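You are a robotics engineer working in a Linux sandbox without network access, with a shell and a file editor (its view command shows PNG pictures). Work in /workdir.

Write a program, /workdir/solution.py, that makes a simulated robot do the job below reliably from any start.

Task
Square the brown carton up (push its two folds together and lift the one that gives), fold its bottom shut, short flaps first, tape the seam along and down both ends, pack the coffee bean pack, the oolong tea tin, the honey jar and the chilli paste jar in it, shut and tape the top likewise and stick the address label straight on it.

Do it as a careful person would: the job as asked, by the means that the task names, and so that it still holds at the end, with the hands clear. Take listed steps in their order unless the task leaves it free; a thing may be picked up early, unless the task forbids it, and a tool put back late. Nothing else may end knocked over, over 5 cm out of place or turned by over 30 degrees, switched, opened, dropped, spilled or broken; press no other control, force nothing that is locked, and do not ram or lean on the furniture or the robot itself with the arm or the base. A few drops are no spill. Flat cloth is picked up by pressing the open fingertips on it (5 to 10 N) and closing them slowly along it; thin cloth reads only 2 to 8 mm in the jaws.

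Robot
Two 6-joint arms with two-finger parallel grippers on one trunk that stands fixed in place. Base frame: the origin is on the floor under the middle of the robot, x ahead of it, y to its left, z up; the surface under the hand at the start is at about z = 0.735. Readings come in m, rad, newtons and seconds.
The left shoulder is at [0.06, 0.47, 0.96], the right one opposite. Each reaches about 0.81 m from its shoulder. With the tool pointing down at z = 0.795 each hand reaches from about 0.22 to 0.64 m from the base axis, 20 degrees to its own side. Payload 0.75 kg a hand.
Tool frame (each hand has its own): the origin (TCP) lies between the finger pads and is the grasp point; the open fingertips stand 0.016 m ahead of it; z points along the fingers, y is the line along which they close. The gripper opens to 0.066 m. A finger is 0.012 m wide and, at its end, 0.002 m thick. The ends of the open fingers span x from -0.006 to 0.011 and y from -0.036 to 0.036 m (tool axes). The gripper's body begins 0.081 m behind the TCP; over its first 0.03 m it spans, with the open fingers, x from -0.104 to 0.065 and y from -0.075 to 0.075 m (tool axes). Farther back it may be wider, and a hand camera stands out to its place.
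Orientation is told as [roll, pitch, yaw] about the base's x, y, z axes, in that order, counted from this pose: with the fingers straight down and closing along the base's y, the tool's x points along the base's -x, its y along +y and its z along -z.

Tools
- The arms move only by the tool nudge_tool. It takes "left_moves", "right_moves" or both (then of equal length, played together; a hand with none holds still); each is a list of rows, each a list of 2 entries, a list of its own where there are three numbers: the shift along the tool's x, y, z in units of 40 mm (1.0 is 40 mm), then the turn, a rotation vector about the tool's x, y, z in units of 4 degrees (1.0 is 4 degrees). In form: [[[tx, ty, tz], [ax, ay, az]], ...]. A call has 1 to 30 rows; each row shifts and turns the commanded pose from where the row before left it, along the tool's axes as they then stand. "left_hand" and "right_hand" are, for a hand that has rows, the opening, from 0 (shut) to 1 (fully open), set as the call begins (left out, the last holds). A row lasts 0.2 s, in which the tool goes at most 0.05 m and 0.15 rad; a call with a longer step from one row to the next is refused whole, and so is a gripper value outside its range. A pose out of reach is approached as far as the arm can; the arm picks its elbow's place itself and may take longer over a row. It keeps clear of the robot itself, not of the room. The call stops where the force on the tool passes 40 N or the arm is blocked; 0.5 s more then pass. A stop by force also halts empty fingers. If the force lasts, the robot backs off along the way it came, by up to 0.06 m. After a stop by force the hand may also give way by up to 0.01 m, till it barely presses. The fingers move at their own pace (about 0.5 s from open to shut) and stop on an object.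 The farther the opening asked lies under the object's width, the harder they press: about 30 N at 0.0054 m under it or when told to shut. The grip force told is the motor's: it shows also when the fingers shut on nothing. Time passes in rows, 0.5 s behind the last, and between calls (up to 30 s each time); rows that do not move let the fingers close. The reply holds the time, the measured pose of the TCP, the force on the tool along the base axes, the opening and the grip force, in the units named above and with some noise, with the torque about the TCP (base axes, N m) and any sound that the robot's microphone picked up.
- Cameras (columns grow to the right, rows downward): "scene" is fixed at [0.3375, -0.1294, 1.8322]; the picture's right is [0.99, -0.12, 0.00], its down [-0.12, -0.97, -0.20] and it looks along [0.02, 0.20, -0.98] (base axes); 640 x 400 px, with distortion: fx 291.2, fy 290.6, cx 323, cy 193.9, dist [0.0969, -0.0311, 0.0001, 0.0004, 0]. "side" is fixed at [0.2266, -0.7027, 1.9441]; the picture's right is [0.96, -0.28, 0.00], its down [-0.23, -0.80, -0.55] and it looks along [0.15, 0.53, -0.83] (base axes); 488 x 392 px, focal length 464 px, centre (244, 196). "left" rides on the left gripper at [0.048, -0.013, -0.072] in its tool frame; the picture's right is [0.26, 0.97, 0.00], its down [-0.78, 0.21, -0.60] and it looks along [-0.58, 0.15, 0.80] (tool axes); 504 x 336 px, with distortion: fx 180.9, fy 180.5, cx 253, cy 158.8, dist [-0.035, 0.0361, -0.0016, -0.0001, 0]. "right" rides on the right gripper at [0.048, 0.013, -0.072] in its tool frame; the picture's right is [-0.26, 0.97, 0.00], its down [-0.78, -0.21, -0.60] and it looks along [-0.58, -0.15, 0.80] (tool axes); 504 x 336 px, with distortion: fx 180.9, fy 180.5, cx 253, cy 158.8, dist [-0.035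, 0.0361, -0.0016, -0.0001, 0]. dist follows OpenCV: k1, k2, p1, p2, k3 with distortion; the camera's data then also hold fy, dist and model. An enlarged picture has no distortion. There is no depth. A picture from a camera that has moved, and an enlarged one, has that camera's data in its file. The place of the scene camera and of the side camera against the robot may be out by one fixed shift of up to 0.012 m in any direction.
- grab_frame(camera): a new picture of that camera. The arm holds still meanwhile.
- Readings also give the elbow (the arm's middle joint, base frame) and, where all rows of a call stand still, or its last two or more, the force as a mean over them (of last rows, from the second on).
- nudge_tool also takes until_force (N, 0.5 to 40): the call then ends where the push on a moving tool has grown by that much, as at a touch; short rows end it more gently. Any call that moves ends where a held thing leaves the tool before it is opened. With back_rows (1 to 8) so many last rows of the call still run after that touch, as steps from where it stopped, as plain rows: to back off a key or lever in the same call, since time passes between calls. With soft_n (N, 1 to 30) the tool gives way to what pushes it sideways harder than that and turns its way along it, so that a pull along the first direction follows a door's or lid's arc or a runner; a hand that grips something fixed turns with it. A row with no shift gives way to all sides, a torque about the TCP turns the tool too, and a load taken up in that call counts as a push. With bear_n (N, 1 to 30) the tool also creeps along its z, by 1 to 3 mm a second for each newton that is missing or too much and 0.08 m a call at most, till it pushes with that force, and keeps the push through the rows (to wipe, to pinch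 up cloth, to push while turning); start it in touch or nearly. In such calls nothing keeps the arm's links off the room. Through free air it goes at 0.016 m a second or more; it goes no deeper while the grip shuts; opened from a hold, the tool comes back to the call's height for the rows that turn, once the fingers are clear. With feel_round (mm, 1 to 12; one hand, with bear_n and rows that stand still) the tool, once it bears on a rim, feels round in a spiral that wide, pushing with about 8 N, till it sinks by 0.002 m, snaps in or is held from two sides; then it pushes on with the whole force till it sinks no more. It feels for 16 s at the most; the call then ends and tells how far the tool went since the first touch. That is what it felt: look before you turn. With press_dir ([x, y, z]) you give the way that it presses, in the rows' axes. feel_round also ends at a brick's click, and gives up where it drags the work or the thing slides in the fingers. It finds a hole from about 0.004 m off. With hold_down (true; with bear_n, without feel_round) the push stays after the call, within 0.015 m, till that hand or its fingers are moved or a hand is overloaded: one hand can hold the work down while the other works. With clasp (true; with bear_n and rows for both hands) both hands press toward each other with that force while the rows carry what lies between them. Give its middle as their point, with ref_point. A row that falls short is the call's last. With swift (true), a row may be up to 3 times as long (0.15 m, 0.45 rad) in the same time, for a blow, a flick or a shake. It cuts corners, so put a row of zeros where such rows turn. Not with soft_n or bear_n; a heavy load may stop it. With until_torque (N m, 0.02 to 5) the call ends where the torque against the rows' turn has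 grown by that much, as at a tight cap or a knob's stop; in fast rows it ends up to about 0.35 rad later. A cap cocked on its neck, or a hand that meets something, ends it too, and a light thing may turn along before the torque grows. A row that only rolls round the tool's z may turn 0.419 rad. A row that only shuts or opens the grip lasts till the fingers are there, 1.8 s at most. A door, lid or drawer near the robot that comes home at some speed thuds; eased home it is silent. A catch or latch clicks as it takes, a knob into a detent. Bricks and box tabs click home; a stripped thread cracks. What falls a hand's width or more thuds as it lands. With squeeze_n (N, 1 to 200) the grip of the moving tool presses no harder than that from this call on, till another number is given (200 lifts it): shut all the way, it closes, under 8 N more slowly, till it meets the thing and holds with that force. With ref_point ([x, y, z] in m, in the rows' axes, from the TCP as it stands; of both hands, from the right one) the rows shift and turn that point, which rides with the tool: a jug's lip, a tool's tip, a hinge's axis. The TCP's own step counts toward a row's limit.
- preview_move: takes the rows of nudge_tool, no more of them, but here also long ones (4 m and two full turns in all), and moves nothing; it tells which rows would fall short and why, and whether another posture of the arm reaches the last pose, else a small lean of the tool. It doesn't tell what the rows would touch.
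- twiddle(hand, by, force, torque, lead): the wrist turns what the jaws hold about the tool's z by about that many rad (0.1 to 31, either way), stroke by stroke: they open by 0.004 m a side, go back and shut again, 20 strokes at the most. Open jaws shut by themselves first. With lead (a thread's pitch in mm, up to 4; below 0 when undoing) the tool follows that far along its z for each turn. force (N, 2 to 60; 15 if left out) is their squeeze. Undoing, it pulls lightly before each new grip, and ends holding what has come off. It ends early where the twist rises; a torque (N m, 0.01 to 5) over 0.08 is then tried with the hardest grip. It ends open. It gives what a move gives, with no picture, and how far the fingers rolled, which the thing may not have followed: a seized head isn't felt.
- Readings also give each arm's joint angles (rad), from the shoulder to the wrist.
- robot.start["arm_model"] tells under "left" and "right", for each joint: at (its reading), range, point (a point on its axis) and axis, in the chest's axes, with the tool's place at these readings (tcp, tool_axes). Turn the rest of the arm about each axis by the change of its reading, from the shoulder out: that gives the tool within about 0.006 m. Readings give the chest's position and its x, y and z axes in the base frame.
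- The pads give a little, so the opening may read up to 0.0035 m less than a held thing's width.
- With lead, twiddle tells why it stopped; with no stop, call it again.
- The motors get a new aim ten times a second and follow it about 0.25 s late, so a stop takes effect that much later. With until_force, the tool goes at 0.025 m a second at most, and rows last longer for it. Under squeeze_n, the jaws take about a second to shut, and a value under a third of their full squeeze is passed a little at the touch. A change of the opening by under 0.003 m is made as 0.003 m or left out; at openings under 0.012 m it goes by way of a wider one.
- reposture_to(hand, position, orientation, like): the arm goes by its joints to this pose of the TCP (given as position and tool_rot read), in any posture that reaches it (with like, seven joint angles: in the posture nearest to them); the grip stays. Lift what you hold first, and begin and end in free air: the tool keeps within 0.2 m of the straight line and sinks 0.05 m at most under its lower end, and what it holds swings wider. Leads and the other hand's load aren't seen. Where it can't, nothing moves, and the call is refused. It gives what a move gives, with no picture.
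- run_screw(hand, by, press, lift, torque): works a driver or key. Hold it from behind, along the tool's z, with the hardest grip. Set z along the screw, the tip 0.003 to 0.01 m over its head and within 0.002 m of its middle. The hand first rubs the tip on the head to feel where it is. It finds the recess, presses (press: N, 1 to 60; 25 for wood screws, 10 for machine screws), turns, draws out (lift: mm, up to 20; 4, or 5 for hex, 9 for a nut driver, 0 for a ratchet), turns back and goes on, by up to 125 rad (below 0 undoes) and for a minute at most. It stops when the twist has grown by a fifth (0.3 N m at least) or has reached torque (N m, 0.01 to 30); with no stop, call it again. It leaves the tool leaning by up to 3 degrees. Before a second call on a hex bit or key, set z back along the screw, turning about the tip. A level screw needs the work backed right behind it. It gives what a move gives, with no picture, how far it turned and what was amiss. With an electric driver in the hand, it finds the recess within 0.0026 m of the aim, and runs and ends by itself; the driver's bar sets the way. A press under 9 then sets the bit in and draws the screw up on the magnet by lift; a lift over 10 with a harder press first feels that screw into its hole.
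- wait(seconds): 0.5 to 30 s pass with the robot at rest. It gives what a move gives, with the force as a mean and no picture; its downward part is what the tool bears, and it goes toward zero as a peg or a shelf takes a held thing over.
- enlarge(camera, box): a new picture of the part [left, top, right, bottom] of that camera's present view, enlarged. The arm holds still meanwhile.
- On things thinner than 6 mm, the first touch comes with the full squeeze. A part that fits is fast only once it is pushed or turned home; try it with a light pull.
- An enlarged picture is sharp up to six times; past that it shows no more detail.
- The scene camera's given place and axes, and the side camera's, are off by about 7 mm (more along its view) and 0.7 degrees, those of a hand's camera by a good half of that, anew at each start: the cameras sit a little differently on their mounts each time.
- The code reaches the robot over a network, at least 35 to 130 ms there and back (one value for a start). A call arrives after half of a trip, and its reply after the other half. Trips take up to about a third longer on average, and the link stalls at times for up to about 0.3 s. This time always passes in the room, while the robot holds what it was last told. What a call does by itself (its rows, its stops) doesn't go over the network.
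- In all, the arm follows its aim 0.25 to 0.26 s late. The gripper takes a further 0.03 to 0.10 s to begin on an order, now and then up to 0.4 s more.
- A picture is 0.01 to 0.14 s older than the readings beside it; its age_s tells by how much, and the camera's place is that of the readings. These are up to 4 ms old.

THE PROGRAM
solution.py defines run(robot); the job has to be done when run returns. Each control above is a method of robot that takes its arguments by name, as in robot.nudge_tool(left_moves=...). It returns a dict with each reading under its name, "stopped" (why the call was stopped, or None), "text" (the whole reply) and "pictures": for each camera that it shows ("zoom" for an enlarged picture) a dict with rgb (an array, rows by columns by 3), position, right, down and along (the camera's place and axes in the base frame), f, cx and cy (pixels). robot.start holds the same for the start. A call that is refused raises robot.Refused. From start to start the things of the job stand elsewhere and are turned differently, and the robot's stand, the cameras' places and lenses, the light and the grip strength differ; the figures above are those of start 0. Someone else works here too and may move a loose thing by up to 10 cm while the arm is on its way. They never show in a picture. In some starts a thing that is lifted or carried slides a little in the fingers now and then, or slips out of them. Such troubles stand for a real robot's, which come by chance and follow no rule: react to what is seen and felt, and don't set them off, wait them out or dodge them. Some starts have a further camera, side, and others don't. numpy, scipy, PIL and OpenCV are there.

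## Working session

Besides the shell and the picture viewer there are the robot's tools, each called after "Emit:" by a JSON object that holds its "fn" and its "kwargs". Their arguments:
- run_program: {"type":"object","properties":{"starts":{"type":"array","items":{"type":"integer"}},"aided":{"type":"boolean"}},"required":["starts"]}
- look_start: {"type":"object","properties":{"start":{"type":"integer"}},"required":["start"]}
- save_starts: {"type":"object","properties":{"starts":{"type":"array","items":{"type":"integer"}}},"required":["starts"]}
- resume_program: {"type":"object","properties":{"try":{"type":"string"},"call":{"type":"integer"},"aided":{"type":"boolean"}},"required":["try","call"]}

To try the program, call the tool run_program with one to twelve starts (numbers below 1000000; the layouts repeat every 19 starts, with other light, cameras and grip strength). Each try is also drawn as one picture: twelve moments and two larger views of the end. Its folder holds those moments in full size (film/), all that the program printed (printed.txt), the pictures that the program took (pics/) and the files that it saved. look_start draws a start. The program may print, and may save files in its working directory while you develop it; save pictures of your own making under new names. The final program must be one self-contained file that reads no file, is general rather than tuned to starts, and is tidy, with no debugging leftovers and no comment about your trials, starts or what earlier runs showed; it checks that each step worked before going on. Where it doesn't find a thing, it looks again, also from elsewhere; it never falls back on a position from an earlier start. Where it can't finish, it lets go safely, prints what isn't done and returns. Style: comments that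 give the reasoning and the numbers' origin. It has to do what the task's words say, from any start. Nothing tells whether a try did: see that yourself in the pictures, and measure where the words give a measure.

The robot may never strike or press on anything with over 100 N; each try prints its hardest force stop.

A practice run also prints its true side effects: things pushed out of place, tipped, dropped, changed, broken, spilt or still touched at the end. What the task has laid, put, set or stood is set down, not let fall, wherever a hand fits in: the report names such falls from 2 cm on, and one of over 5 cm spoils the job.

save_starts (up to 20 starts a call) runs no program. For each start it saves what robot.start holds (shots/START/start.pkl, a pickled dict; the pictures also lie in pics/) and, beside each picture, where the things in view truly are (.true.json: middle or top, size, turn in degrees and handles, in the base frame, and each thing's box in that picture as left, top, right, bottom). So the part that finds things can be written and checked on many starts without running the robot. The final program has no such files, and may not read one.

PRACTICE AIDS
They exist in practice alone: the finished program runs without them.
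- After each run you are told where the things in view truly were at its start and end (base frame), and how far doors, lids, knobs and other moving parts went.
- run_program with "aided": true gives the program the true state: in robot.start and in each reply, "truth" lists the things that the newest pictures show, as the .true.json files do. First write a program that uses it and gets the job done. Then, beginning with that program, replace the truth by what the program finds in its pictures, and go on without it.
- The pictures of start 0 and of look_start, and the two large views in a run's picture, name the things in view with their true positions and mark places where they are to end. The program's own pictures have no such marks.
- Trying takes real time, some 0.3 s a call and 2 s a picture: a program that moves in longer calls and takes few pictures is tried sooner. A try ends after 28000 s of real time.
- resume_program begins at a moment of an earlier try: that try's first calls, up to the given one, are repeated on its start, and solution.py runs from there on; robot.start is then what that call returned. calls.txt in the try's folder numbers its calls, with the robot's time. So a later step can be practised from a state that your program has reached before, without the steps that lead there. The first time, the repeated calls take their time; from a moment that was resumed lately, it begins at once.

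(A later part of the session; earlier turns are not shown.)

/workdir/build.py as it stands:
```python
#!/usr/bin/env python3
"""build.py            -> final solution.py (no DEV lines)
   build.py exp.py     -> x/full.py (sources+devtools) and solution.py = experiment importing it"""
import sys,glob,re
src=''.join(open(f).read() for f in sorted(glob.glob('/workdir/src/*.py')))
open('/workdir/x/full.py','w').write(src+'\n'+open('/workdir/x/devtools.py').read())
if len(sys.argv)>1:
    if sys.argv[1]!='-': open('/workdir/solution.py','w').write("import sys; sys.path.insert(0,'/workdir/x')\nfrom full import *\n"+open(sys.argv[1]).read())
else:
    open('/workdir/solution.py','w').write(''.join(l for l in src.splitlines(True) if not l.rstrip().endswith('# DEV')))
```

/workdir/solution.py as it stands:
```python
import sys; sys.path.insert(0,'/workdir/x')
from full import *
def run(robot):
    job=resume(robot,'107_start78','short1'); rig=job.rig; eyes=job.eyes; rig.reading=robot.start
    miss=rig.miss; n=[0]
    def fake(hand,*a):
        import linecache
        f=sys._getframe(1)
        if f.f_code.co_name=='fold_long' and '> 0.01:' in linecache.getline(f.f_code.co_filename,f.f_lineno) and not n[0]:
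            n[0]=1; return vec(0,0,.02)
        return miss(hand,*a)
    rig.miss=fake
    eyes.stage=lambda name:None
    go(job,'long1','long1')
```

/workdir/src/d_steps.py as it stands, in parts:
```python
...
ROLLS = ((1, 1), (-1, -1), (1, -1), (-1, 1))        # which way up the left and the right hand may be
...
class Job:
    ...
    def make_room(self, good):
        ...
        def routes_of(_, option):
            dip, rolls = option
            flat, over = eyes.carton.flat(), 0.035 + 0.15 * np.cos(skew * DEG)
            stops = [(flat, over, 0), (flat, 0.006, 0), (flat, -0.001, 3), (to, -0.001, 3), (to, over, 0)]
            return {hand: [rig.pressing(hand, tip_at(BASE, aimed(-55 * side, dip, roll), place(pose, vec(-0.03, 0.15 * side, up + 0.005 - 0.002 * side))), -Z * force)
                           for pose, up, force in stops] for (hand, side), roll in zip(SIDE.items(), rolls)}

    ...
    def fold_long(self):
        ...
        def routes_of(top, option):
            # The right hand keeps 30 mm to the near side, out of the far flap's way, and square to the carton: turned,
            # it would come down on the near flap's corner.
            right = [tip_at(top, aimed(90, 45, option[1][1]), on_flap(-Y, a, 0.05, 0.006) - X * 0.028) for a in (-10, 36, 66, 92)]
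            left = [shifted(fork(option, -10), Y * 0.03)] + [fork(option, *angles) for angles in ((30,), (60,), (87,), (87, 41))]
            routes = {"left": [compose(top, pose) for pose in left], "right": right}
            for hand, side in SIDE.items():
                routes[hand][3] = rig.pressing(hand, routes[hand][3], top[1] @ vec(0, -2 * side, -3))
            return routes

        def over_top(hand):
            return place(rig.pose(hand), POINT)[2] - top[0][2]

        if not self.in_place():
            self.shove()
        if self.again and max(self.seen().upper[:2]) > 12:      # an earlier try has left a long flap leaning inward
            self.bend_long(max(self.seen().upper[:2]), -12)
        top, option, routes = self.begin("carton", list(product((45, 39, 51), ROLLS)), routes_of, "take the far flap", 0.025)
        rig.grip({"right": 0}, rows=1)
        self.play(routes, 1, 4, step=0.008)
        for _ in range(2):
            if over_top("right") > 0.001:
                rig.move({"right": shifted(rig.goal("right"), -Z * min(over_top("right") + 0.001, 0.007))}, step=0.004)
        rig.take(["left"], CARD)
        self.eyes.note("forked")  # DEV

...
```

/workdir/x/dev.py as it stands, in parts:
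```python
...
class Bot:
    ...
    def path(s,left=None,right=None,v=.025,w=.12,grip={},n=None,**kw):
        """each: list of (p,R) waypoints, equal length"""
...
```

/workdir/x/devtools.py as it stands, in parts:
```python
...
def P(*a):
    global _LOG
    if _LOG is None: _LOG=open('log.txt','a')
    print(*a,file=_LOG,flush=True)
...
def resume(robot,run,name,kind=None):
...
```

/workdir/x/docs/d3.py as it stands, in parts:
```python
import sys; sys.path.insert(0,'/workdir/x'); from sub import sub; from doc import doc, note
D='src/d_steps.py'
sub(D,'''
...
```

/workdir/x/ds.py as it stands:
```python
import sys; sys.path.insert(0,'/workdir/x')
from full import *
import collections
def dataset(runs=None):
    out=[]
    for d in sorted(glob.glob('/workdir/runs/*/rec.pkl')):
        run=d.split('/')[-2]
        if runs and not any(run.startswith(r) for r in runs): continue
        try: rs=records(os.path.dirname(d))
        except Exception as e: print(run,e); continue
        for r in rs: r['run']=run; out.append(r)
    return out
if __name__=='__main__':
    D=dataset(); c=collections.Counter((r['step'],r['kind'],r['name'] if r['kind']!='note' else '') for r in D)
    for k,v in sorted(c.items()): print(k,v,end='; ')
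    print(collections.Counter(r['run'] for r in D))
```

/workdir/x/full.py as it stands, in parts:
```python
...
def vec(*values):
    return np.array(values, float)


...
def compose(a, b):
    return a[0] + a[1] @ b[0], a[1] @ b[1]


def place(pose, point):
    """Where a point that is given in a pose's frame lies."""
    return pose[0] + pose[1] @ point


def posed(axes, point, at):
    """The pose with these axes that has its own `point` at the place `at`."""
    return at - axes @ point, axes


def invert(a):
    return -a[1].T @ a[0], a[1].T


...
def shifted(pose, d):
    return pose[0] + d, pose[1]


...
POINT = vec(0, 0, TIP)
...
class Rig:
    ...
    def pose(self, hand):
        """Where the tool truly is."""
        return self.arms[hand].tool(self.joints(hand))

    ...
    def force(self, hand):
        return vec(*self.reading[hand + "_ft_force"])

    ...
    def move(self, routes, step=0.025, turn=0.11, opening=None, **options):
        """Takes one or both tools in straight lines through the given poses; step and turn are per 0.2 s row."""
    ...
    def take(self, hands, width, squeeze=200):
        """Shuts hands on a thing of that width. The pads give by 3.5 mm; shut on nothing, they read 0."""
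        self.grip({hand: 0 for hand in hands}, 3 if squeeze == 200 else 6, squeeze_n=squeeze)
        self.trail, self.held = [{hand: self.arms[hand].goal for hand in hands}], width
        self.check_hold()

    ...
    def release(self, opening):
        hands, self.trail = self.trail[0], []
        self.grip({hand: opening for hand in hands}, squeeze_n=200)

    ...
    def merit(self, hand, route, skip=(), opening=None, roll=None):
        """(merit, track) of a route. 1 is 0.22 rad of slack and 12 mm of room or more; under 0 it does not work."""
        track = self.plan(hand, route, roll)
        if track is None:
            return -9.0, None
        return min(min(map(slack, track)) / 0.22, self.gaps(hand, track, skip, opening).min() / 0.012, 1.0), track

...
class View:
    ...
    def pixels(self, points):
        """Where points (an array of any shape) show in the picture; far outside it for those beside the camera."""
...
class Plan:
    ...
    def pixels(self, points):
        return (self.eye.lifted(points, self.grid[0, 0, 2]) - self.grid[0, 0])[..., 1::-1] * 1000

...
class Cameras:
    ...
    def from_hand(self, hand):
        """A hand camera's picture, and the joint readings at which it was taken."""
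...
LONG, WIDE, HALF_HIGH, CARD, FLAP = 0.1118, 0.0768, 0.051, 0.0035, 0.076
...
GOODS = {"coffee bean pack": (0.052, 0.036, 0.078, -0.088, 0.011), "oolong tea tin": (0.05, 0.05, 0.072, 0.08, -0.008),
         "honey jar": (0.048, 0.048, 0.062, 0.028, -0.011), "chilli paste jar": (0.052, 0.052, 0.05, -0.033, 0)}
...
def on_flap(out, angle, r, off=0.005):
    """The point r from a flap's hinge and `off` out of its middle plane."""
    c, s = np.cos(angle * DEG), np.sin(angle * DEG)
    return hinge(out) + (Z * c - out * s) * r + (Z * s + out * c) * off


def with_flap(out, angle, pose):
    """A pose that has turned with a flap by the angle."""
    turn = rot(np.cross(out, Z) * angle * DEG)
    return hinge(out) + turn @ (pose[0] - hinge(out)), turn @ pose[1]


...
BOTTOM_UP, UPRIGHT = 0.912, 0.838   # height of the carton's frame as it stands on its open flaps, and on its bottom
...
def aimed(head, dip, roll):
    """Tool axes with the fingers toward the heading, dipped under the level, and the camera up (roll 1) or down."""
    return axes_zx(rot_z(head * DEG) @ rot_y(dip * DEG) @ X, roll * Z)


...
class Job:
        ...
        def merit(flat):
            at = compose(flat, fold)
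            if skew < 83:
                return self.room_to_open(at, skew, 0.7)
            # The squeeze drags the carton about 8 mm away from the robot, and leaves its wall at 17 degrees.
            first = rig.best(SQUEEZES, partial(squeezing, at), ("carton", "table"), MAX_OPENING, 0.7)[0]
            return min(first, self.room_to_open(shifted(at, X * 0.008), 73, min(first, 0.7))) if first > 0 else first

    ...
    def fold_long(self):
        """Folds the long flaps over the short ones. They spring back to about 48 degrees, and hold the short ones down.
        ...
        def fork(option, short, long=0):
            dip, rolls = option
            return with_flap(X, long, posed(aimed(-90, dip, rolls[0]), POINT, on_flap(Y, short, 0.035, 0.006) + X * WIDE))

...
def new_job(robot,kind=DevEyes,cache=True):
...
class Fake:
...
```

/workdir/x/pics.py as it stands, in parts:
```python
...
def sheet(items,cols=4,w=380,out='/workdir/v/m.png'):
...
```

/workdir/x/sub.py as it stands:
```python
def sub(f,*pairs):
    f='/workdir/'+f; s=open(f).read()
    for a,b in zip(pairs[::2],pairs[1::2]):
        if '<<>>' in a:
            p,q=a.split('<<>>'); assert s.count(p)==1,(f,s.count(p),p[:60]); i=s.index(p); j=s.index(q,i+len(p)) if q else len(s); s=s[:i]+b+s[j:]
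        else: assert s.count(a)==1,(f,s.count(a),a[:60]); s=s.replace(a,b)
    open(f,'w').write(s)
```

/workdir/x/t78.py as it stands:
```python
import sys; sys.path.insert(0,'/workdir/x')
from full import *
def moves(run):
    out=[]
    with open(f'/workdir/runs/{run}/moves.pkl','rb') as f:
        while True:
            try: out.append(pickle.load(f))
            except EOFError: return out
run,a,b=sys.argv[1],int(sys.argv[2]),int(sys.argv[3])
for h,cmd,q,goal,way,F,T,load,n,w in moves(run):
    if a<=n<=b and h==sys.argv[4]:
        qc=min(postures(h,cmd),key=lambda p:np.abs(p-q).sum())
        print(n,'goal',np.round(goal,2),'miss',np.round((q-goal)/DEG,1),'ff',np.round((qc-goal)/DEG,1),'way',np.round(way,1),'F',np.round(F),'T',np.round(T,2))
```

```bash
cd /workdir && grep "CHOICE take the far flap" runs/10[57]*/log.txt | grep -v "(45, (1, 1))" | cut -c6-90; cat > e2.py <<'E'
class Quit(BaseException): pass
def run(robot):
    job=resume(robot,'107_start78','short1'); rig=job.rig; eyes=job.eyes; rig.reading=robot.start
    note=eyes.note
    def shot(tag):
        note(tag)
        v,q=eyes.cameras.from_hand('right'); c=v.pixels(place(rig.pose('left'),POINT))
        box=[int(x) for x in (c[0]-54,c[1]-42,c[0]+54,c[1]+30)]
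        p=rig.robot.enlarge(camera='right',box=box)['pictures']['zoom']; cv2.imwrite(f'z_{tag}.png',p['rgb'][...,::-1])
        P('      T',rig.reading['left_ft_torque'],rig.force('left'))
    def hook(tag):
        if tag!='forked': return note(tag)
        L=sys._getframe(1).f_locals; top,option,fork=L['top'],L['option'],L['fork']
        shot('00')
        for a in (8,14,20,26,33):
            rig.move({'left':compose(top,fork(option,87,a))},step=.005,turn=.06); shot('%02d'%a)
        raise Quit
    eyes.note=hook
    try: job.again=False; job.fold_long()
    except Quit: pass
E
./build.py e2.py
```

```text
105_start40/log.txt:   CHOICE take the far flap 1.0 (45, (-1, -1))
105_start41/log.txt:   CHOICE take the far flap 1.0 (39, (1, 1))
105_start47/log.txt:   CHOICE take the far flap 1.0 (39, (1, 1))
105_start49/log.txt:   CHOICE take the far flap 1.0 (39, (1, 1))
107_start77/log.txt:   CHOICE take the far flap 1.0 (45, (-1, -1))
107_start78/log.txt:   CHOICE take the far flap 1.0 (45, (-1, -1))
107_start85/log.txt:   CHOICE take the far flap 1.0 (39, (1, 1))
107_start90/log.txt:   CHOICE take the far flap 1.0 (45, (-1, -1))
107_start92/log.txt:   CHOICE take the far flap 1.0 (45, (-1, -1))
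```

Emit:
{"fn": "resume_program", "kwargs": {"try": "107_start78", "call": 260, "aided": true}}

```text
start 78: the program ran to its end; ended at 527 s after 44 calls; force stops 0; side effects: pc carton back is still touched; pc carton back bottom is still touched; pc carton right bottom is still touched; pc carton left bottom is still touched; picture: runs/111_start78/film.png
truly, at the start (base frame, m): brown carton middle [0.421, 0.072, 0.737], turned -95.0 degrees; coffee bean pack middle [0.436, 0.263, 0.779], turned 171.0 degrees; brown carton inside top [0.377, 0.076, 0.813], turned -95.0 degrees; oolong tea tin middle [0.347, 0.278, 0.776], turned 171.0 degrees; honey jar middle [0.451, 0.352, 0.771], turned 171.0 degrees; chilli paste jar middle [0.362, 0.367, 0.765], turned 171.0 degrees; address label middle [0.444, -0.406, 0.81], turned -90.0 degrees; brown carton back bottom flap middle [0.319, -0.069, 0.746], turned to 0.0 degrees (shut 90.0, open 0.0); brown carton back wall middle [0.408, -0.077, 0.746], turned to 178.0 degrees (shut 90.0, open 0.0); brown carton front bottom flap middle [0.333, 0.08, 0.737], turned to 0.0 degrees (shut 90.0, open 0.0); brown carton left bottom flap middle [0.34, 0.115, 0.743], turned to 0.0 degrees (shut 90.0, open 0.0); brown carton left wall middle [0.425, 0.107, 0.743], turned to 2.0 degrees (shut 90.0, open 0.0); brown carton back top flap middle [0.496, -0.086, 0.746], turned to 0.0 degrees (shut 90.0, open 0.0); brown carton front top flap middle [0.51, 0.064, 0.737], turned to 0.0 degrees (shut 90.0, open 0.0); brown carton left top flap middle [0.509, 0.099, 0.743], turned to 0.0 degrees (shut 90.0, open 0.0); red tape gun middle [0.455, -0.261, 0.764], turned 1.0 degrees
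truly, at the end (base frame, m): brown carton middle [0.334, -0.015, 0.861], turned -87.0 degrees; coffee bean pack middle [0.436, 0.265, 0.779], turned 171.0 degrees; brown carton inside top [0.409, -0.012, 0.908], turned -87.0 degrees; oolong tea tin middle [0.347, 0.28, 0.776], turned 171.0 degrees; honey jar middle [0.451, 0.354, 0.771], turned 171.0 degrees; chilli paste jar middle [0.362, 0.369, 0.765], turned 171.0 degrees; address label middle [0.444, -0.406, 0.81], turned -90.0 degrees; brown carton right bottom flap middle [0.415, -0.089, 0.905], turned to 98.6 degrees (shut 90.0, open 0.0); brown carton left bottom flap middle [0.404, 0.058, 0.908], turned to 92.8 degrees (shut 90.0, open 0.0); brown carton right wall middle [0.416, -0.127, 0.864], turned to 87.4 degrees (shut 90.0, open 0.0); brown carton front bottom flap middle [0.331, -0.015, 0.95], turned to -0.3 degrees (shut 90.0, open 0.0); brown carton back bottom flap middle [0.467, -0.016, 0.95], turned to 28.0 degrees (shut 90.0, open 0.0); brown carton left wall middle [0.406, 0.097, 0.864], turned to 87.4 degrees (shut 90.0, open 0.0); brown carton back wall middle [0.487, -0.015, 0.866], turned to 92.6 degrees (shut 90.0, open 0.0); brown carton right top flap middle [0.418, -0.126, 0.779], turned to 0.3 degrees (shut 90.0, open 0.0); brown carton left top flap middle [0.408, 0.097, 0.779], turned to -0.4 degrees (shut 90.0, open 0.0)
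truly, parts that move: brown carton back bottom flap turns from 90 (shut) to 0 (open) degrees: 0 at the start, -0.4 to 28 on the way, 28 at the end; brown carton back wall turns from 90 (shut) to 0 (open) degrees: 178 at the start, 89.4 to 178 on the way, 92.6 at the end; brown carton front bottom flap turns from 90 (shut) to 0 (open) degrees: 0 at the start, -0.3 to 0.2 on the way, -0.3 at the end; brown carton left bottom flap turns from 90 (shut) to 0 (open) degrees: 0 at the start, 0 to 93.8 on the way, 92.8 at the end; brown carton left wall turns from 90 (shut) to 0 (open) degrees: 2 at the start, 2 to 90.6 on the way, 87.4 at the end; brown carton back top flap turns from 90 (shut) to 0 (open) degrees: 0 at the start, 0 to 0 on the way, 0 at the end; brown carton front top flap turns from 90 (shut) to 0 (open) degrees: 0 at the start, 0 to 1.4 on the way, 1.4 at the end; brown carton left top flap turns from 90 (shut) to 0 (open) degrees: 0 at the start, -0.4 to 0 on the way, -0.4 at the end
```

```bash
cd /workdir && r=$(ls -d runs/1*_start78 | tail -1); cut -c1-200 $r/log.txt; python3 - <<E
import sys,glob; sys.path.insert(0,'/workdir/x')
from pics import *
sheet([(f[-6:],cv2.imread(f)[...,::-1]) for f in sorted(glob.glob('$r/z_*.png'))],3,500)
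E
```

```text
   CARTON #261  [0.33] [ 0.399 -0.013  0.912] yaw 0.4 tilt 0 skew -1 up [ 0 -1 47 44] low [0 0 0 0] err [-1  0  0  0  0 -1  2 -1]
   CHOICE take the far flap 1.0 (45, (-1, -1))
   LOOK still carton 0.33 0.33 0 0.0
   > #276 00: [ 0.396 -0.011  0.912] yaw -0.0 tilt 0 skew 3 up [ 0  0 86 98] low [0 0 0 0] [ 1 -3  7] [2 2 5] [0.0024, 0.0]
      T [-0.17, 0.14, -0.32] [-2.1  2.5  6.2]
   > #281 08: [ 0.397 -0.01   0.914] yaw 0.8 tilt 1 skew 3 up [ 4  0 86 98] low [0 0 0 0] [-1 -2  2] [1 3 5] [0.0025, 0.0]
      T [0.12, 0.99, -0.6] [ 4.2 -2.   2.3]
   > #286 14: [ 0.399 -0.009  0.915] yaw 2.0 tilt 2 skew 3 up [ 8  0 87 98] low [0 0 0 0] [-1  1  5] [0 4 6] [0.0029, 0.0]
      T [0.42, 1.66, -1.04] [1.4 2.8 4.4]
   > #291 20: [ 0.403 -0.008  0.918] yaw 2.7 tilt 5 skew 3 up [11  0 88 98] low [0 0 0 0] [ 2  2 12] [0 5 7] [0.0032, 0.0]
      T [1.31, 1.7, -0.8] [1.8 3.  7. ]
   > #296 26: [ 0.404 -0.01   0.918] yaw 3.3 tilt 5 skew 3 up [17  0 90 98] low [0 0 0 0] [ 2  1 13] [0 4 7] [0.0039, 0.0]
      T [0.55, 1.09, -0.58] [1.3 2.4 1.4]
   > #301 33: [ 0.404 -0.013  0.914] yaw 3.0 tilt 2 skew 3 up [28  0 93 98] low [0 0 0 0] [ 1 -2  5] [0 4 5] [0.0046, 0.0]
      T [0.06, 0.67, -0.07] [ 2.6 -2.4  1.2]
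```

View /workdir/v/m.png

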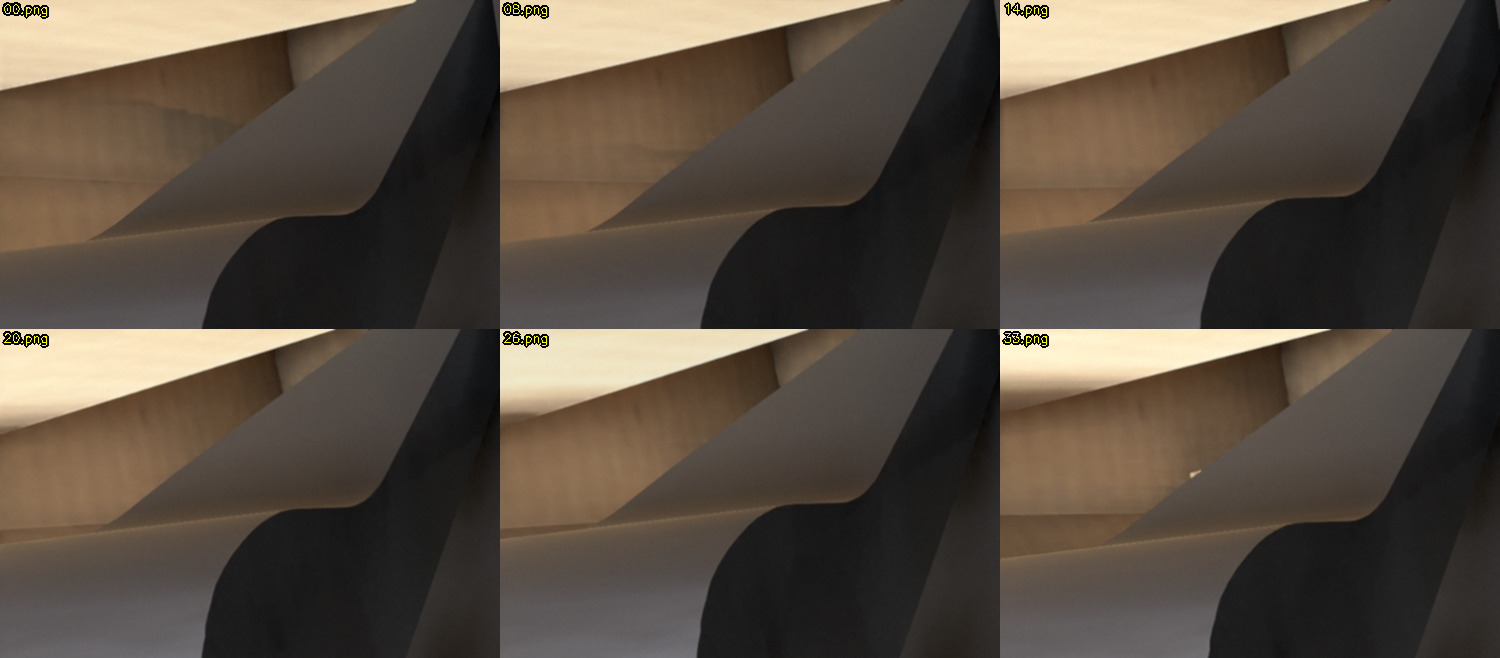

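```bash
cd /workdir && cat > e2.py <<'E'
class Quit(BaseException): pass
def run(robot):
    job=resume(robot,'107_start78','short1'); rig=job.rig; eyes=job.eyes; rig.reading=robot.start
    note=eyes.note
    def shot(tag):
        note(tag); P('      T',rig.reading['left_ft_torque'],rig.force('left'),'tip',np.round(place(invert(TOP[0]),place(rig.pose('left'),POINT))*1000,1))
    TOP=[0]
    def hook(tag):
        if tag!='forked': return note(tag)
        L=sys._getframe(1).f_locals; top,option,fork=L['top'],L['option'],L['fork']; TOP[0]=top
        for dz,sq in ((.005,200),(0,200),(-.004,200),(-.004,12),(-.008,200)):
            rig.release(.025)
            rig.move({'left':[compose(top,shifted(fork(option,87),Z*z)) for z in (.016,dz)]},step=.005); shot(f'open {dz}')
            rig.take(['left'],CARD,sq); shot('shut')
            for a in (8,16):
                rig.move({'left':compose(top,fork(option,87,a))},step=.005,turn=.06); shot('%02d'%a)
            rig.move({'left':compose(top,fork(option,87,-4))},step=.005,turn=.06)
        raise Quit
    eyes.note=hook
    try: job.again=False; job.fold_long()
    except Quit: pass
E
./build.py e2.py
```

```text
(no output)
```

Emit:
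{"fn": "resume_program", "kwargs": {"try": "107_start78", "call": 260, "aided": true}}

```text
start 78: the program ran to its end; ended at 562 s after 63 calls; force stops 0; side effects: pc carton back is still touched; pc carton back bottom is still touched; pc carton right bottom is still touched; pc carton left bottom is still touched; picture: runs/112_start78/film.png
truly, at the start (base frame, m): brown carton middle [0.421, 0.072, 0.737], turned -95.0 degrees; coffee bean pack middle [0.436, 0.263, 0.779], turned 171.0 degrees; brown carton inside top [0.377, 0.076, 0.813], turned -95.0 degrees; oolong tea tin middle [0.347, 0.278, 0.776], turned 171.0 degrees; honey jar middle [0.451, 0.352, 0.771], turned 171.0 degrees; chilli paste jar middle [0.362, 0.367, 0.765], turned 171.0 degrees; address label middle [0.444, -0.406, 0.81], turned -90.0 degrees; brown carton back bottom flap middle [0.319, -0.069, 0.746], turned to 0.0 degrees (shut 90.0, open 0.0); brown carton back wall middle [0.408, -0.077, 0.746], turned to 178.0 degrees (shut 90.0, open 0.0); brown carton front bottom flap middle [0.333, 0.08, 0.737], turned to 0.0 degrees (shut 90.0, open 0.0); brown carton left bottom flap middle [0.34, 0.115, 0.743], turned to 0.0 degrees (shut 90.0, open 0.0); brown carton left wall middle [0.425, 0.107, 0.743], turned to 2.0 degrees (shut 90.0, open 0.0); brown carton back top flap middle [0.496, -0.086, 0.746], turned to 0.0 degrees (shut 90.0, open 0.0); brown carton front top flap middle [0.51, 0.064, 0.737], turned to 0.0 degrees (shut 90.0, open 0.0); brown carton left top flap middle [0.509, 0.099, 0.743], turned to 0.0 degrees (shut 90.0, open 0.0); red tape gun middle [0.455, -0.261, 0.764], turned 1.0 degrees
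truly, at the end (base frame, m): brown carton middle [0.335, -0.02, 0.861], turned -86.0 degrees; coffee bean pack middle [0.436, 0.265, 0.779], turned 171.0 degrees; brown carton inside top [0.412, -0.015, 0.906], turned -86.0 degrees; oolong tea tin middle [0.347, 0.28, 0.776], turned 171.0 degrees; honey jar middle [0.451, 0.354, 0.771], turned 171.0 degrees; chilli paste jar middle [0.362, 0.369, 0.765], turned 171.0 degrees; address label middle [0.444, -0.406, 0.81], turned -90.0 degrees; brown carton right bottom flap middle [0.419, -0.092, 0.899], turned to 104.1 degrees (shut 90.0, open 0.0); brown carton left bottom flap middle [0.406, 0.057, 0.918], turned to 75.8 degrees (shut 90.0, open 0.0); brown carton right wall middle [0.42, -0.129, 0.861], turned to 88.1 degrees (shut 90.0, open 0.0); brown carton front bottom flap middle [0.335, -0.02, 0.95], turned to -0.2 degrees (shut 90.0, open 0.0); brown carton back bottom flap middle [0.491, -0.014, 0.95], turned to -2.8 degrees (shut 90.0, open 0.0); brown carton left wall middle [0.405, 0.094, 0.861], turned to 88.1 degrees (shut 90.0, open 0.0); brown carton back wall middle [0.489, -0.014, 0.861], turned to 91.9 degrees (shut 90.0, open 0.0); brown carton right top flap middle [0.42, -0.129, 0.777], turned to 0.3 degrees (shut 90.0, open 0.0); brown carton front top flap middle [0.337, -0.02, 0.773], turned to 2.3 degrees (shut 90.0, open 0.0)
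truly, parts that move: brown carton back bottom flap turns from 90 (shut) to 0 (open) degrees: 0 at the start, -2.8 to 11.4 on the way, -2.8 at the end; brown carton back wall turns from 90 (shut) to 0 (open) degrees: 178 at the start, 89.4 to 178 on the way, 91.9 at the end; brown carton front bottom flap turns from 90 (shut) to 0 (open) degrees: 0 at the start, -0.6 to 0.5 on the way, -0.2 at the end; brown carton left bottom flap turns from 90 (shut) to 0 (open) degrees: 0 at the start, 0 to 94.8 on the way, 75.8 at the end; brown carton left wall turns from 90 (shut) to 0 (open) degrees: 2 at the start, 2 to 90.6 on the way, 88.1 at the end; brown carton back top flap turns from 90 (shut) to 0 (open) degrees: 0 at the start, 0 to 0 on the way, 0 at the end; brown carton front top flap turns from 90 (shut) to 0 (open) degrees: 0 at the start, -1 to 2.3 on the way, 2.3 at the end; brown carton left top flap turns from 90 (shut) to 0 (open) degrees: 0 at the start, -0.4 to 0 on the way, -0.4 at the end
```

```bash
cd /workdir && r=$(ls -d runs/1*_start78 | tail -1); cut -c1-200 $r/log.txt | sed 's/  */ /g; s/low \[[^]]*\]//' | awk '/^ >/{printf "%s",$0;next}1'
```

```text
 CARTON #261 [0.33] [ 0.399 -0.013 0.912] yaw 0.4 tilt 0 skew -1 up [ 0 -1 47 44]  err [-1 0 0 0 0 -1 2 -1]
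 CHOICE take the far flap 1.0 (45, (-1, -1))
 LOOK still carton 0.33 0.33 0 0.0
 > #276 open 0.005: [ 0.393 -0.013 0.914] yaw 3.8 tilt 1 skew 3 up [-2 -1 85 98]  [ 1 1 -4] [1 2 5] [0.0253, 0.0] T [0.16, 0.04, -0.06] [ 0.8 -0.5 0.9] tip [77.4 78.7 4. ]
 > #278 shut: [ 0.403 -0.013 0.914] yaw 3.3 tilt 1 skew 3 up [-1 -1 85 98]  [ 1 1 -4] [1 2 5] [0.0029, 0.0] T [-0.09, 0.1, 0.09] [-0.3 -1.3 -0.1] tip [77.5 77.9 3.6]
 > #280 08: [ 0.401 -0.012 0.913] yaw 2.7 tilt 1 skew 3 up [ 4 -1 86 98]  [0 1 0] [1 2 4] [0.0029, 0.0] T [1.36, 0.97, -0.02] [ 5. -2.9 2.7] tip [76.6 77.9 3.2]
 > #282 16: [ 0.401 -0.01 0.917] yaw 3.4 tilt 3 skew 3 up [ 8 -1 87 98]  [-1 3 7] [1 3 7] [0.003, 0.0] T [3.63, 2.95, -0.82] [ 2.9 2.1 13.4] tip [74.7 79.8 10. ]
 > #286 open 0: [ 0.395 -0.014 0.912] yaw 5.1 tilt 0 skew 3 up [ -2 0 85 100]  [0 1 0] [0 1 2] [0.0249, 0.0] T [0.12, 0.08, -0.04] [1.6 0.5 2.7] tip [77.1 78.4 2.3]
 > #288 shut: [ 0.402 -0.014 0.912] yaw 3.4 tilt 0 skew 2 up [ 0 0 85 101]  [ 0 0 -1] [0 1 2] [0.003, 0.0] T [0.09, 0.02, 0.31] [-0.7 0.6 4.8] tip [76.7 77.1 2.2]
 > #290 08: [ 0.404 -0.014 0.912] yaw 3.4 tilt 0 skew 3 up [ 5 0 86 101]  [1 0 0] [0 1 2] [0.003, 0.0] T [0.15, 0.41, 0.19] [ 5.4 -3.1 0.7] tip [77.9 76.9 2.6]
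 > #292 16: [ 0.401 -0.014 0.914] yaw 3.2 tilt 1 skew 3 up [ 11 0 87 102]  [-1 -1 2] [0 1 2] [0.0032, 0.0] T [1.2, 1.14, 0.06] [ 4.4 -4. 4.4] tip [75.5 76.2 5.1]
 > #296 open -0.004: [ 0.397 -0.015 0.912] yaw 4.9 tilt 0 skew 3 up [ -2 0 83 102]  [2 0 4] [0 1 1] [0.025, 0.0] T [0.13, 0.18, -0.11] [1. 2.6 7.9] tip [78.9 77. 3.3]
 > #298 shut: [ 0.404 -0.015 0.912] yaw 3.8 tilt 0 skew 2 up [ 0 0 82 102]  [ 1 -1 4] [0 1 0] [0.003, 0.0] T [0.05, 0.03, 0.29] [-1.6 1.8 5.9] tip [78.3 76. 3.1]
 > #300 08: [ 0.403 -0.016 0.913] yaw 3.7 tilt 0 skew 3 up [ 5 0 84 103]  [ 0 -1 2] [0 1 0] [0.0029, 0.0] T [0.21, 0.38, 0.21] [ 5.8 -4.9 1.2] tip [76.9 75.7 4.4]
 > #302 16: [ 0.403 -0.016 0.914] yaw 3.7 tilt 1 skew 3 up [ 11 0 85 103]  [ 0 -2 3] [0 1 0] [0.0032, 0.0] T [0.58, 0.9, 0.11] [ 4.3 -3.5 2.4] tip [75.6 75.2 5.6]
 > #306 open -0.004: [ 0.399 -0.015 0.912] yaw 5.3 tilt 0 skew 3 up [ -2 0 80 103]  [4 1 6] [ 0 0 -1] [0.025, 0.0] T [0.13, 0.18, -0.16] [0.9 4.3 8.9] tip [80.7 77.8 4.3]
 > #308 shut: [ 0.408 -0.016 0.912] yaw 4.6 tilt 0 skew 3 up [ 0 0 80 103]  [ 3 -1 5] [ 0 0 -1] [0.0033, 0.0] T [0.15, 0.12, 0.14] [1. 2.7 9.8] tip [80. 76.1 4. ]
 > #310 08: [ 0.405 -0.016 0.913] yaw 4.7 tilt 0 skew 3 up [ 4 0 81 104]  [ 1 -1 3] [ 0 0 -1] [0.0034, 0.0] T [0.08, 0.41, 0.14] [ 6.2 -3.6 0.9] tip [77.4 76. 5.6]
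 > #312 16: [ 0.404 -0.017 0.913] yaw 4.7 tilt 0 skew 3 up [ 8 0 82 104]  [ 1 -1 3] [ 0 0 -1] [0.0042, 0.0] T [0.4, 0.61, 0.01] [ 4.9 -1.8 1.2] tip [76.6 75.7 6.1]
 > #316 open -0.008: [ 0.401 -0.015 0.912] yaw 5.6 tilt 0 skew 3 up [ -2 0 78 104]  [ 5 1 10] [ 0 -1 -1] [0.0248, 0.0] T [0.11, 0.26, -0.18] [ 0.8 5.9 13.6] tip [82. 77.8 5.1]
 > #318 shut: [ 0.409 -0.017 0.912] yaw 5.1 tilt 0 skew 3 up [ 0 0 77 104]  [ 4 -1 10] [ 0 -1 -1] [0.003, 0.0] T [-0.02, 0.11, 0.22] [-0.9 2.4 12.1] tip [80.7 76.2 5.1]
 > #320 08: [ 0.406 -0.017 0.913] yaw 4.8 tilt 0 skew 3 up [ 5 0 78 104]  [ 2 -1 4] [ 0 -1 -2] [0.0029, 0.0] T [-0.07, 0.48, 0.22] [ 6. -3.1 1.2] tip [78.3 75.7 6.3]
 > #322 16: [ 0.406 -0.016 0.914] yaw 4.7 tilt 1 skew 3 up [ 10 0 80 104]  [ 1 -1 5] [ 0 0 -1] [0.0029, 0.0] T [0.16, 0.93, 0.04] [ 4.6 -2.8 2.5] tip [76.8 76.3 7.6]
```

```bash
cd /workdir; python3 x/t78.py 112_start78 273 292 left; python3 x/t78.py 111_start78 276 301 left; ls runs/112_start78/film | head -20
```

```text
273 goal [ 0.56  0.55  1.45 -2.24 -0.93  1.64] miss [-0.2 -0.3 -0.4  0.6 -0.4 -0.1] ff [ 0.1 -0.1  0.   0.3  0.  -0.1] way [ 1.  1.  1.  1.  1. -1.] F [ 2.  2. 11.] T [ 0.4   0.34 -0.42]
274 goal [ 0.56  0.55  1.45 -2.24 -0.93  1.64] miss [-0.2 -0.4 -0.4  0.5 -0.2  0. ] ff [ 0.1 -0.1  0.   0.3  0.  -0.1] way [ 1.  1.  1.  1.  1. -1.] F [1. 1. 9.] T [ 0.07  0.22 -0.39]
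275 goal [ 0.55  0.54  1.43 -2.27 -0.96  1.68] miss [-0.2  0.5 -0.3 -0.1 -0.5 -0.2] ff [-0.2 -0.1  0.   0.3  0.  -0.1] way [-1.  1.  1.  1.  1. -1.] F [ 1. -0.  1.] T [ 0.16  0.04 -0.06]
277 goal [ 0.55  0.54  1.43 -2.27 -0.96  1.68] miss [-0.2  0.6 -0.3  0.  -0.4  0.3] ff [-0.2 -0.1  0.   0.3  0.  -0.1] way [-1.  1.  1.  1.  1. -1.] F [-0. -1. -0.] T [-0.09  0.1   0.09]
279 goal [ 0.58  0.49  1.53 -2.23 -0.81  1.54] miss [-0.1  0.1 -0.5 -0.6 -0.8  2.7] ff [ 0.1 -2.5  0.   0.3  0.  -0.1] way [ 1. -1.  1.  1.  1. -1.] F [ 5. -3.  3.] T [ 1.36  0.97 -0.02]
281 goal [ 0.61  0.44  1.63 -2.17 -0.66  1.39] miss [-0.3 -0.9 -0.1 -1.1 -1.3  4.4] ff [ 0.1 -2.5  0.   0.3  0.  -0.1] way [ 1. -1.  1.  1.  1. -1.] F [ 3.  2. 13.] T [ 3.63  2.95 -0.82]
283 goal [ 0.54  0.57  1.38 -2.26 -1.02  1.73] miss [-0.2  0.2 -0.2  0.1 -0.1  0.2] ff [-0.2 -0.1 -0.9  0.  -0.3  0.2] way [-1.  1. -1. -1. -1.  1.] F [-4.  1. -0.] T [-0.3  -0.24  0.36]
284 goal [ 0.54  0.57  1.38 -2.26 -1.02  1.73] miss [-0.2  0.2 -0.3 -0.4 -0.1  0.4] ff [-0.2 -0.1 -0.9  0.  -0.3  0.2] way [-1.  1. -1. -1. -1.  1.] F [-1.  0.  1.] T [-0.03  0.01  0.02]
285 goal [ 0.55  0.54  1.43 -2.26 -0.95  1.67] miss [-0.1  0.  -0.1 -0.4 -0.2  0.1] ff [ 0.1 -0.1  0.   0.3  0.  -0.1] way [ 1.  1.  1.  1.  1. -1.] F [2. 0. 3.] T [ 0.12  0.08 -0.04]
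287 goal [ 0.55  0.54  1.43 -2.26 -0.95  1.67] miss [-0.1  0.2 -0.1  0.1 -0.2  0.5] ff [ 0.1 -0.1  0.   0.3  0.  -0.1] way [ 1.  1.  1.  1.  1. -1.] F [-1.  1.  5.] T [0.09 0.02 0.31]
289 goal [ 0.58  0.49  1.53 -2.23 -0.81  1.54] miss [-0.3  0.5 -0.8  0.1 -0.8  2.1] ff [ 0.1 -2.5  0.   0.3  0.  -0.1] way [ 1. -1.  1.  1.  1. -1.] F [ 5. -3.  1.] T [0.15 0.41 0.19]
291 goal [ 0.61  0.44  1.63 -2.17 -0.66  1.39] miss [-0.1  0.  -0.5 -0.1 -0.8  2.5] ff [ 0.1 -2.5  0.   0.3  0.  -0.1] way [ 1. -1.  1.  1.  1. -1.] F [ 4. -4.  4.] T [1.2  1.14 0.06]
280 goal [ 0.58  0.49  1.53 -2.23 -0.81  1.54] miss [ 0.   0.2 -0.4  0.5 -0.7  1.4] ff [ 0.2 -2.4 -0.2  0.5  0.3 -0.1] way [ 1. -1.  1.  1.  1. -1.] F [ 5. -1.  2.] T [ 0.11  1.24 -0.75]
285 goal [ 0.6   0.45  1.6  -2.19 -0.7   1.43] miss [-0.2 -0.4 -0.3 -0.2 -1.   3. ] ff [ 0.2 -2.4 -0.2  0.5  0.3 -0.1] way [ 1. -1.  1.  1.  1. -1.] F [ 4.  1. 10.] T [ 2.74  2.46 -0.78]
290 goal [ 0.62  0.42  1.67 -2.11 -0.59  1.29] miss [-0.5 -1.1 -0.5 -1.1 -1.2  3.5] ff [ 0.2 -2.4 -0.2  0.5  0.3 -0.1] way [ 1. -1.  1.  1.  1. -1.] F [ 3.  4. 14.] T [ 3.89  3.18 -0.97]
295 goal [ 0.64  0.4   1.73 -1.99 -0.49  1.1 ] miss [-0.3 -1.2 -0.2 -0.6 -0.6  2. ] ff [ 0.2 -2.3 -0.2  0.5  0.3 -0.1] way [ 1. -1.  1.  1.  1. -1.] F [2. 1. 8.] T [ 2.57  2.12 -0.57]
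300 goal [ 0.66  0.38  1.8  -1.73 -0.38  0.77] miss [ 0.1 -0.2 -0.4  0.4  0.1  1.8] ff [ 0.2 -2.3 -0.2  0.5  0.3 -0.1] way [ 1. -1.  1.  1.  1. -1.] F [ 3. -2.  2.] T [ 0.06  0.73 -0.21]
00_482s.png
01_482s.png
02_510s.png
03_510s.png
04_510s.png
05_510s.png
06_537s.png
07_537s.png
08_537s.png
09_537s.png
10_562s.png
11_562s.png
```

```bash
cd /workdir && cat dry; cat > /tmp/m1.py <<'E'
import sys; sys.path.insert(0,'/workdir/x')
import os; os.environ['DRY']='1'
from full import *
os.chdir('/tmp')
for lay in (2,9,12):
    job=new_job(Fake(lay)); rig=job.rig
    for z in (BOTTOM_UP,UPRIGHT):
      for x,y in ((.39,-.03),(.4,-.013),(.4,.02),(.42,.02),(.4,.06),(.4,.11)):
        top=vec(x,y,z),np.eye(3); out=[]
        for r in (.035,.045):
          for dip in (39,45,51,57):
            fork=lambda short,long=0: with_flap(X, long, posed(aimed(-90, dip, 1), POINT, on_flap(Y, short, r, 0.006) + X * WIDE))
            left=[shifted(fork(-10),Y*.03)]+[fork(*a) for a in ((30,),(60,),(87,),(87,41))]
            m,tr=rig.merit('left',[compose(top,p) for p in left],('carton','right',*GOODS,'tray'),.025)
            out.append('%.2f'%m)
        print(z,x,y,*out)
    break
E
./build.py - >/dev/null; python3 /tmp/m1.py; grep -n "def slack" -A8 src/a_math.py
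```

```text
#!/bin/bash
# dry START... : kinematic dry run of the current sources; logs in /tmp/dry/START/log.txt (START>=19: crossed layouts)
export D=$(mktemp -d); (cd /workdir; python3 build.py -; cp x/full.py $D)
one() { mkdir -p /tmp/dry/$1; cd /tmp/dry/$1; rm -f *; DRY=1 OMP_NUM_THREADS=1 python3 -c "
import sys,time,os; sys.path.insert(0,'$D'); import full
t=time.time(); f=full.Fake($1); full.go(full.new_job(f),None,os.environ.get('LAST'))
low=[' '.join(l.split()[1:]) for l in open('log.txt') if 'CHOICE' in l and ' 1.0 ' not in l]
low=[l.split(' (')[0] for l in low]; low=[l for l in low if min(float(w) for w in l.split() if '.' in w)<float(os.environ.get('LOW',.5))]
print('layout $1 sim %d s cpu %d s'%(f.rows*.2,time.time()-t),'; '.join(low))" 2>&1 | tail -${T:-4} | cut -c1-${C:-250}; }
export -f one; printf '%s\n' "$@" | xargs -P2 -I{} bash -c 'one {}'
0.912 0.39 -0.03 1.00 0.63 -9.00 -9.00 1.00 0.54 -9.00 -9.00
0.912 0.4 -0.013 1.00 0.80 -9.00 -9.00 1.00 0.72 -9.00 -9.00
0.912 0.4 0.02 1.00 1.00 -9.00 -9.00 1.00 0.99 -9.00 -9.00
0.912 0.42 0.02 1.00 1.00 0.50 -9.00 1.00 1.00 0.43 -9.00
0.912 0.4 0.06 1.00 1.00 0.73 -9.00 1.00 1.00 0.64 -9.00
0.912 0.4 0.11 1.00 1.00 1.00 0.50 1.00 1.00 1.00 0.41
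0.838 0.39 -0.03 1.00 1.00 -9.00 -9.00 1.00 0.94 -9.00 -9.00
0.838 0.4 -0.013 1.00 1.00 -9.00 -9.00 1.00 1.00 -9.00 -9.00
0.838 0.4 0.02 1.00 1.00 -9.00 -9.00 1.00 1.00 -9.00 -9.00
0.838 0.42 0.02 1.00 1.00 -9.00 -9.00 1.00 1.00 -9.00 -9.00
0.838 0.4 0.06 1.00 1.00 1.00 -9.00 1.00 1.00 1.00 -9.00
0.838 0.4 0.11 1.00 1.00 1.00 -9.00 1.00 1.00 1.00 -9.00
211:def slack(q):
212-    """How far (rad) a posture is from the joints' ends, the stretched elbow and the straight (singular) wrist."""
213-    return float(min((q - JOINT_LOW).min(), (JOINT_HIGH - q).min(), q[2] - 0.36, abs(q[4]) - 0.1))
```

```bash
cd /workdir && python3 - <<'E'
import sys; sys.path.insert(0,'/workdir/x')
from sub import sub
sub('src/d_steps.py','''            dip, rolls = option
            return with_flap(X, long, posed(aimed(-90, dip, rolls[0]), POINT,''','''            # The fingers widen toward the camera, so that has to be up, or the inner one would jam on the end wall's edge.
            return with_flap(X, long, posed(aimed(-90, option[0], 1), POINT,''',
'aimed(90, 45, option[1][1]), on_flap(-Y','aimed(90, 45, option[1]), on_flap(-Y',
'list(product((45, 39, 51), ROLLS)), routes_of, "take the far flap"','list(product((45, 42, 39), (1, -1))), routes_of, "take the far flap"')
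E
cat > e2.py <<'E'
class Quit(BaseException): pass
def run(robot):
    job=resume(robot,'107_start78','short1'); rig=job.rig; eyes=job.eyes; rig.reading=robot.start
    note=eyes.note
    def shot(tag):
        note(tag); P('      T',rig.reading['left_ft_torque'],np.round(rig.force('left')),'tip',np.round(place(invert(TOP[0]),place(rig.pose('left'),POINT))*1000))
    TOP=[0]
    def hook(tag):
        if tag!='forked': return note(tag)
        L=sys._getframe(1).f_locals; top=L['top']; TOP[0]=top
        for i,(dip,r,dz) in enumerate(((42,.035,None),(39,.035,-.008),(42,.045,-.004),(42,.035,-.008))):
            fork=lambda long=0: with_flap(X, long, posed(aimed(-90, dip, 1), POINT, on_flap(Y, 87, r, 0.006) + X * WIDE))
            if dz is not None:
                rig.release(.025)
                rig.move({'left':[compose(top,shifted(fork(),Z*z)) for z in (.016,dz)]},step=.005); shot(f'open {dip} {r} {dz}')
                rig.take(['left'],CARD)
            shot('shut')
            for a in (14,28,41):
                rig.move({'left':compose(top,fork(a))},step=.005,turn=.06); shot('%02d'%a)
            rig.move({'left':[compose(top,fork(a)) for a in (20,-12,0)]},step=.005,turn=.06)
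        raise Quit
    eyes.note=hook
    try: job.again=False; job.fold_long()
    except Quit: pass
E
./build.py e2.py
```

```text
(no output)
```

Emit:
{"fn": "resume_program", "kwargs": {"try": "107_start78", "call": 260, "aided": true}}

```text
start 78: the program ran to its end; ended at 548 s after 53 calls; force stops 0; side effects: pc carton back bottom is still touched; pc carton right bottom is still touched; pc carton left bottom is still touched; picture: runs/113_start78/film.png
truly, at the start (base frame, m): brown carton middle [0.421, 0.072, 0.737], turned -95.0 degrees; coffee bean pack middle [0.436, 0.263, 0.779], turned 171.0 degrees; brown carton inside top [0.377, 0.076, 0.813], turned -95.0 degrees; oolong tea tin middle [0.347, 0.278, 0.776], turned 171.0 degrees; honey jar middle [0.451, 0.352, 0.771], turned 171.0 degrees; chilli paste jar middle [0.362, 0.367, 0.765], turned 171.0 degrees; address label middle [0.444, -0.406, 0.81], turned -90.0 degrees; brown carton back bottom flap middle [0.319, -0.069, 0.746], turned to 0.0 degrees (shut 90.0, open 0.0); brown carton back wall middle [0.408, -0.077, 0.746], turned to 178.0 degrees (shut 90.0, open 0.0); brown carton front bottom flap middle [0.333, 0.08, 0.737], turned to 0.0 degrees (shut 90.0, open 0.0); brown carton left bottom flap middle [0.34, 0.115, 0.743], turned to 0.0 degrees (shut 90.0, open 0.0); brown carton left wall middle [0.425, 0.107, 0.743], turned to 2.0 degrees (shut 90.0, open 0.0); brown carton back top flap middle [0.496, -0.086, 0.746], turned to 0.0 degrees (shut 90.0, open 0.0); brown carton front top flap middle [0.51, 0.064, 0.737], turned to 0.0 degrees (shut 90.0, open 0.0); brown carton left top flap middle [0.509, 0.099, 0.743], turned to 0.0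 degrees (shut 90.0, open 0.0); red tape gun middle [0.455, -0.261, 0.764], turned 1.0 degrees
truly, at the end (base frame, m): brown carton middle [0.329, -0.016, 0.862], turned -88.0 degrees; coffee bean pack middle [0.436, 0.265, 0.779], turned 171.0 degrees; brown carton inside top [0.406, -0.013, 0.906], turned -88.0 degrees; oolong tea tin middle [0.347, 0.28, 0.776], turned 171.0 degrees; honey jar middle [0.451, 0.354, 0.771], turned 171.0 degrees; chilli paste jar middle [0.362, 0.369, 0.765], turned 171.0 degrees; address label middle [0.444, -0.406, 0.81], turned -90.0 degrees; brown carton right bottom flap middle [0.41, -0.091, 0.899], turned to 104.0 degrees (shut 90.0, open 0.0); brown carton right wall middle [0.41, -0.128, 0.862], turned to 87.5 degrees (shut 90.0, open 0.0); brown carton left bottom flap middle [0.402, 0.059, 0.92], turned to 72.5 degrees (shut 90.0, open 0.0); brown carton front bottom flap middle [0.329, -0.016, 0.951], turned to -0.6 degrees (shut 90.0, open 0.0); brown carton back bottom flap middle [0.483, -0.017, 0.951], turned to -0.4 degrees (shut 90.0, open 0.0); brown carton left wall middle [0.402, 0.095, 0.861], turned to 87.5 degrees (shut 90.0, open 0.0); brown carton back wall middle [0.483, -0.017, 0.862], turned to 92.5 degrees (shut 90.0, open 0.0); brown carton right top flap middle [0.41, -0.128, 0.777], turned to 0.3 degrees (shut 90.0, open 0.0); brown carton front top flap middle [0.33, -0.016, 0.773], turned to 1.4 degrees (shut 90.0, open 0.0)
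truly, parts that move: brown carton back bottom flap turns from 90 (shut) to 0 (open) degrees: 0 at the start, -5.9 to 38.1 on the way, -0.4 at the end; brown carton back wall turns from 90 (shut) to 0 (open) degrees: 178 at the start, 89.4 to 178 on the way, 92.5 at the end; brown carton front bottom flap turns from 90 (shut) to 0 (open) degrees: 0 at the start, -3.9 to 0.2 on the way, -0.6 at the end; brown carton left bottom flap turns from 90 (shut) to 0 (open) degrees: 0 at the start, 0 to 89.1 on the way, 72.5 at the end; brown carton left wall turns from 90 (shut) to 0 (open) degrees: 2 at the start, 2 to 90.6 on the way, 87.5 at the end; brown carton back top flap turns from 90 (shut) to 0 (open) degrees: 0 at the start, 0 to 0 on the way, 0 at the end; brown carton front top flap turns from 90 (shut) to 0 (open) degrees: 0 at the start, -3.1 to 3.9 on the way, 1.4 at the end; brown carton left top flap turns from 90 (shut) to 0 (open) degrees: 0 at the start, -0.4 to 0 on the way, -0.4 at the end
```

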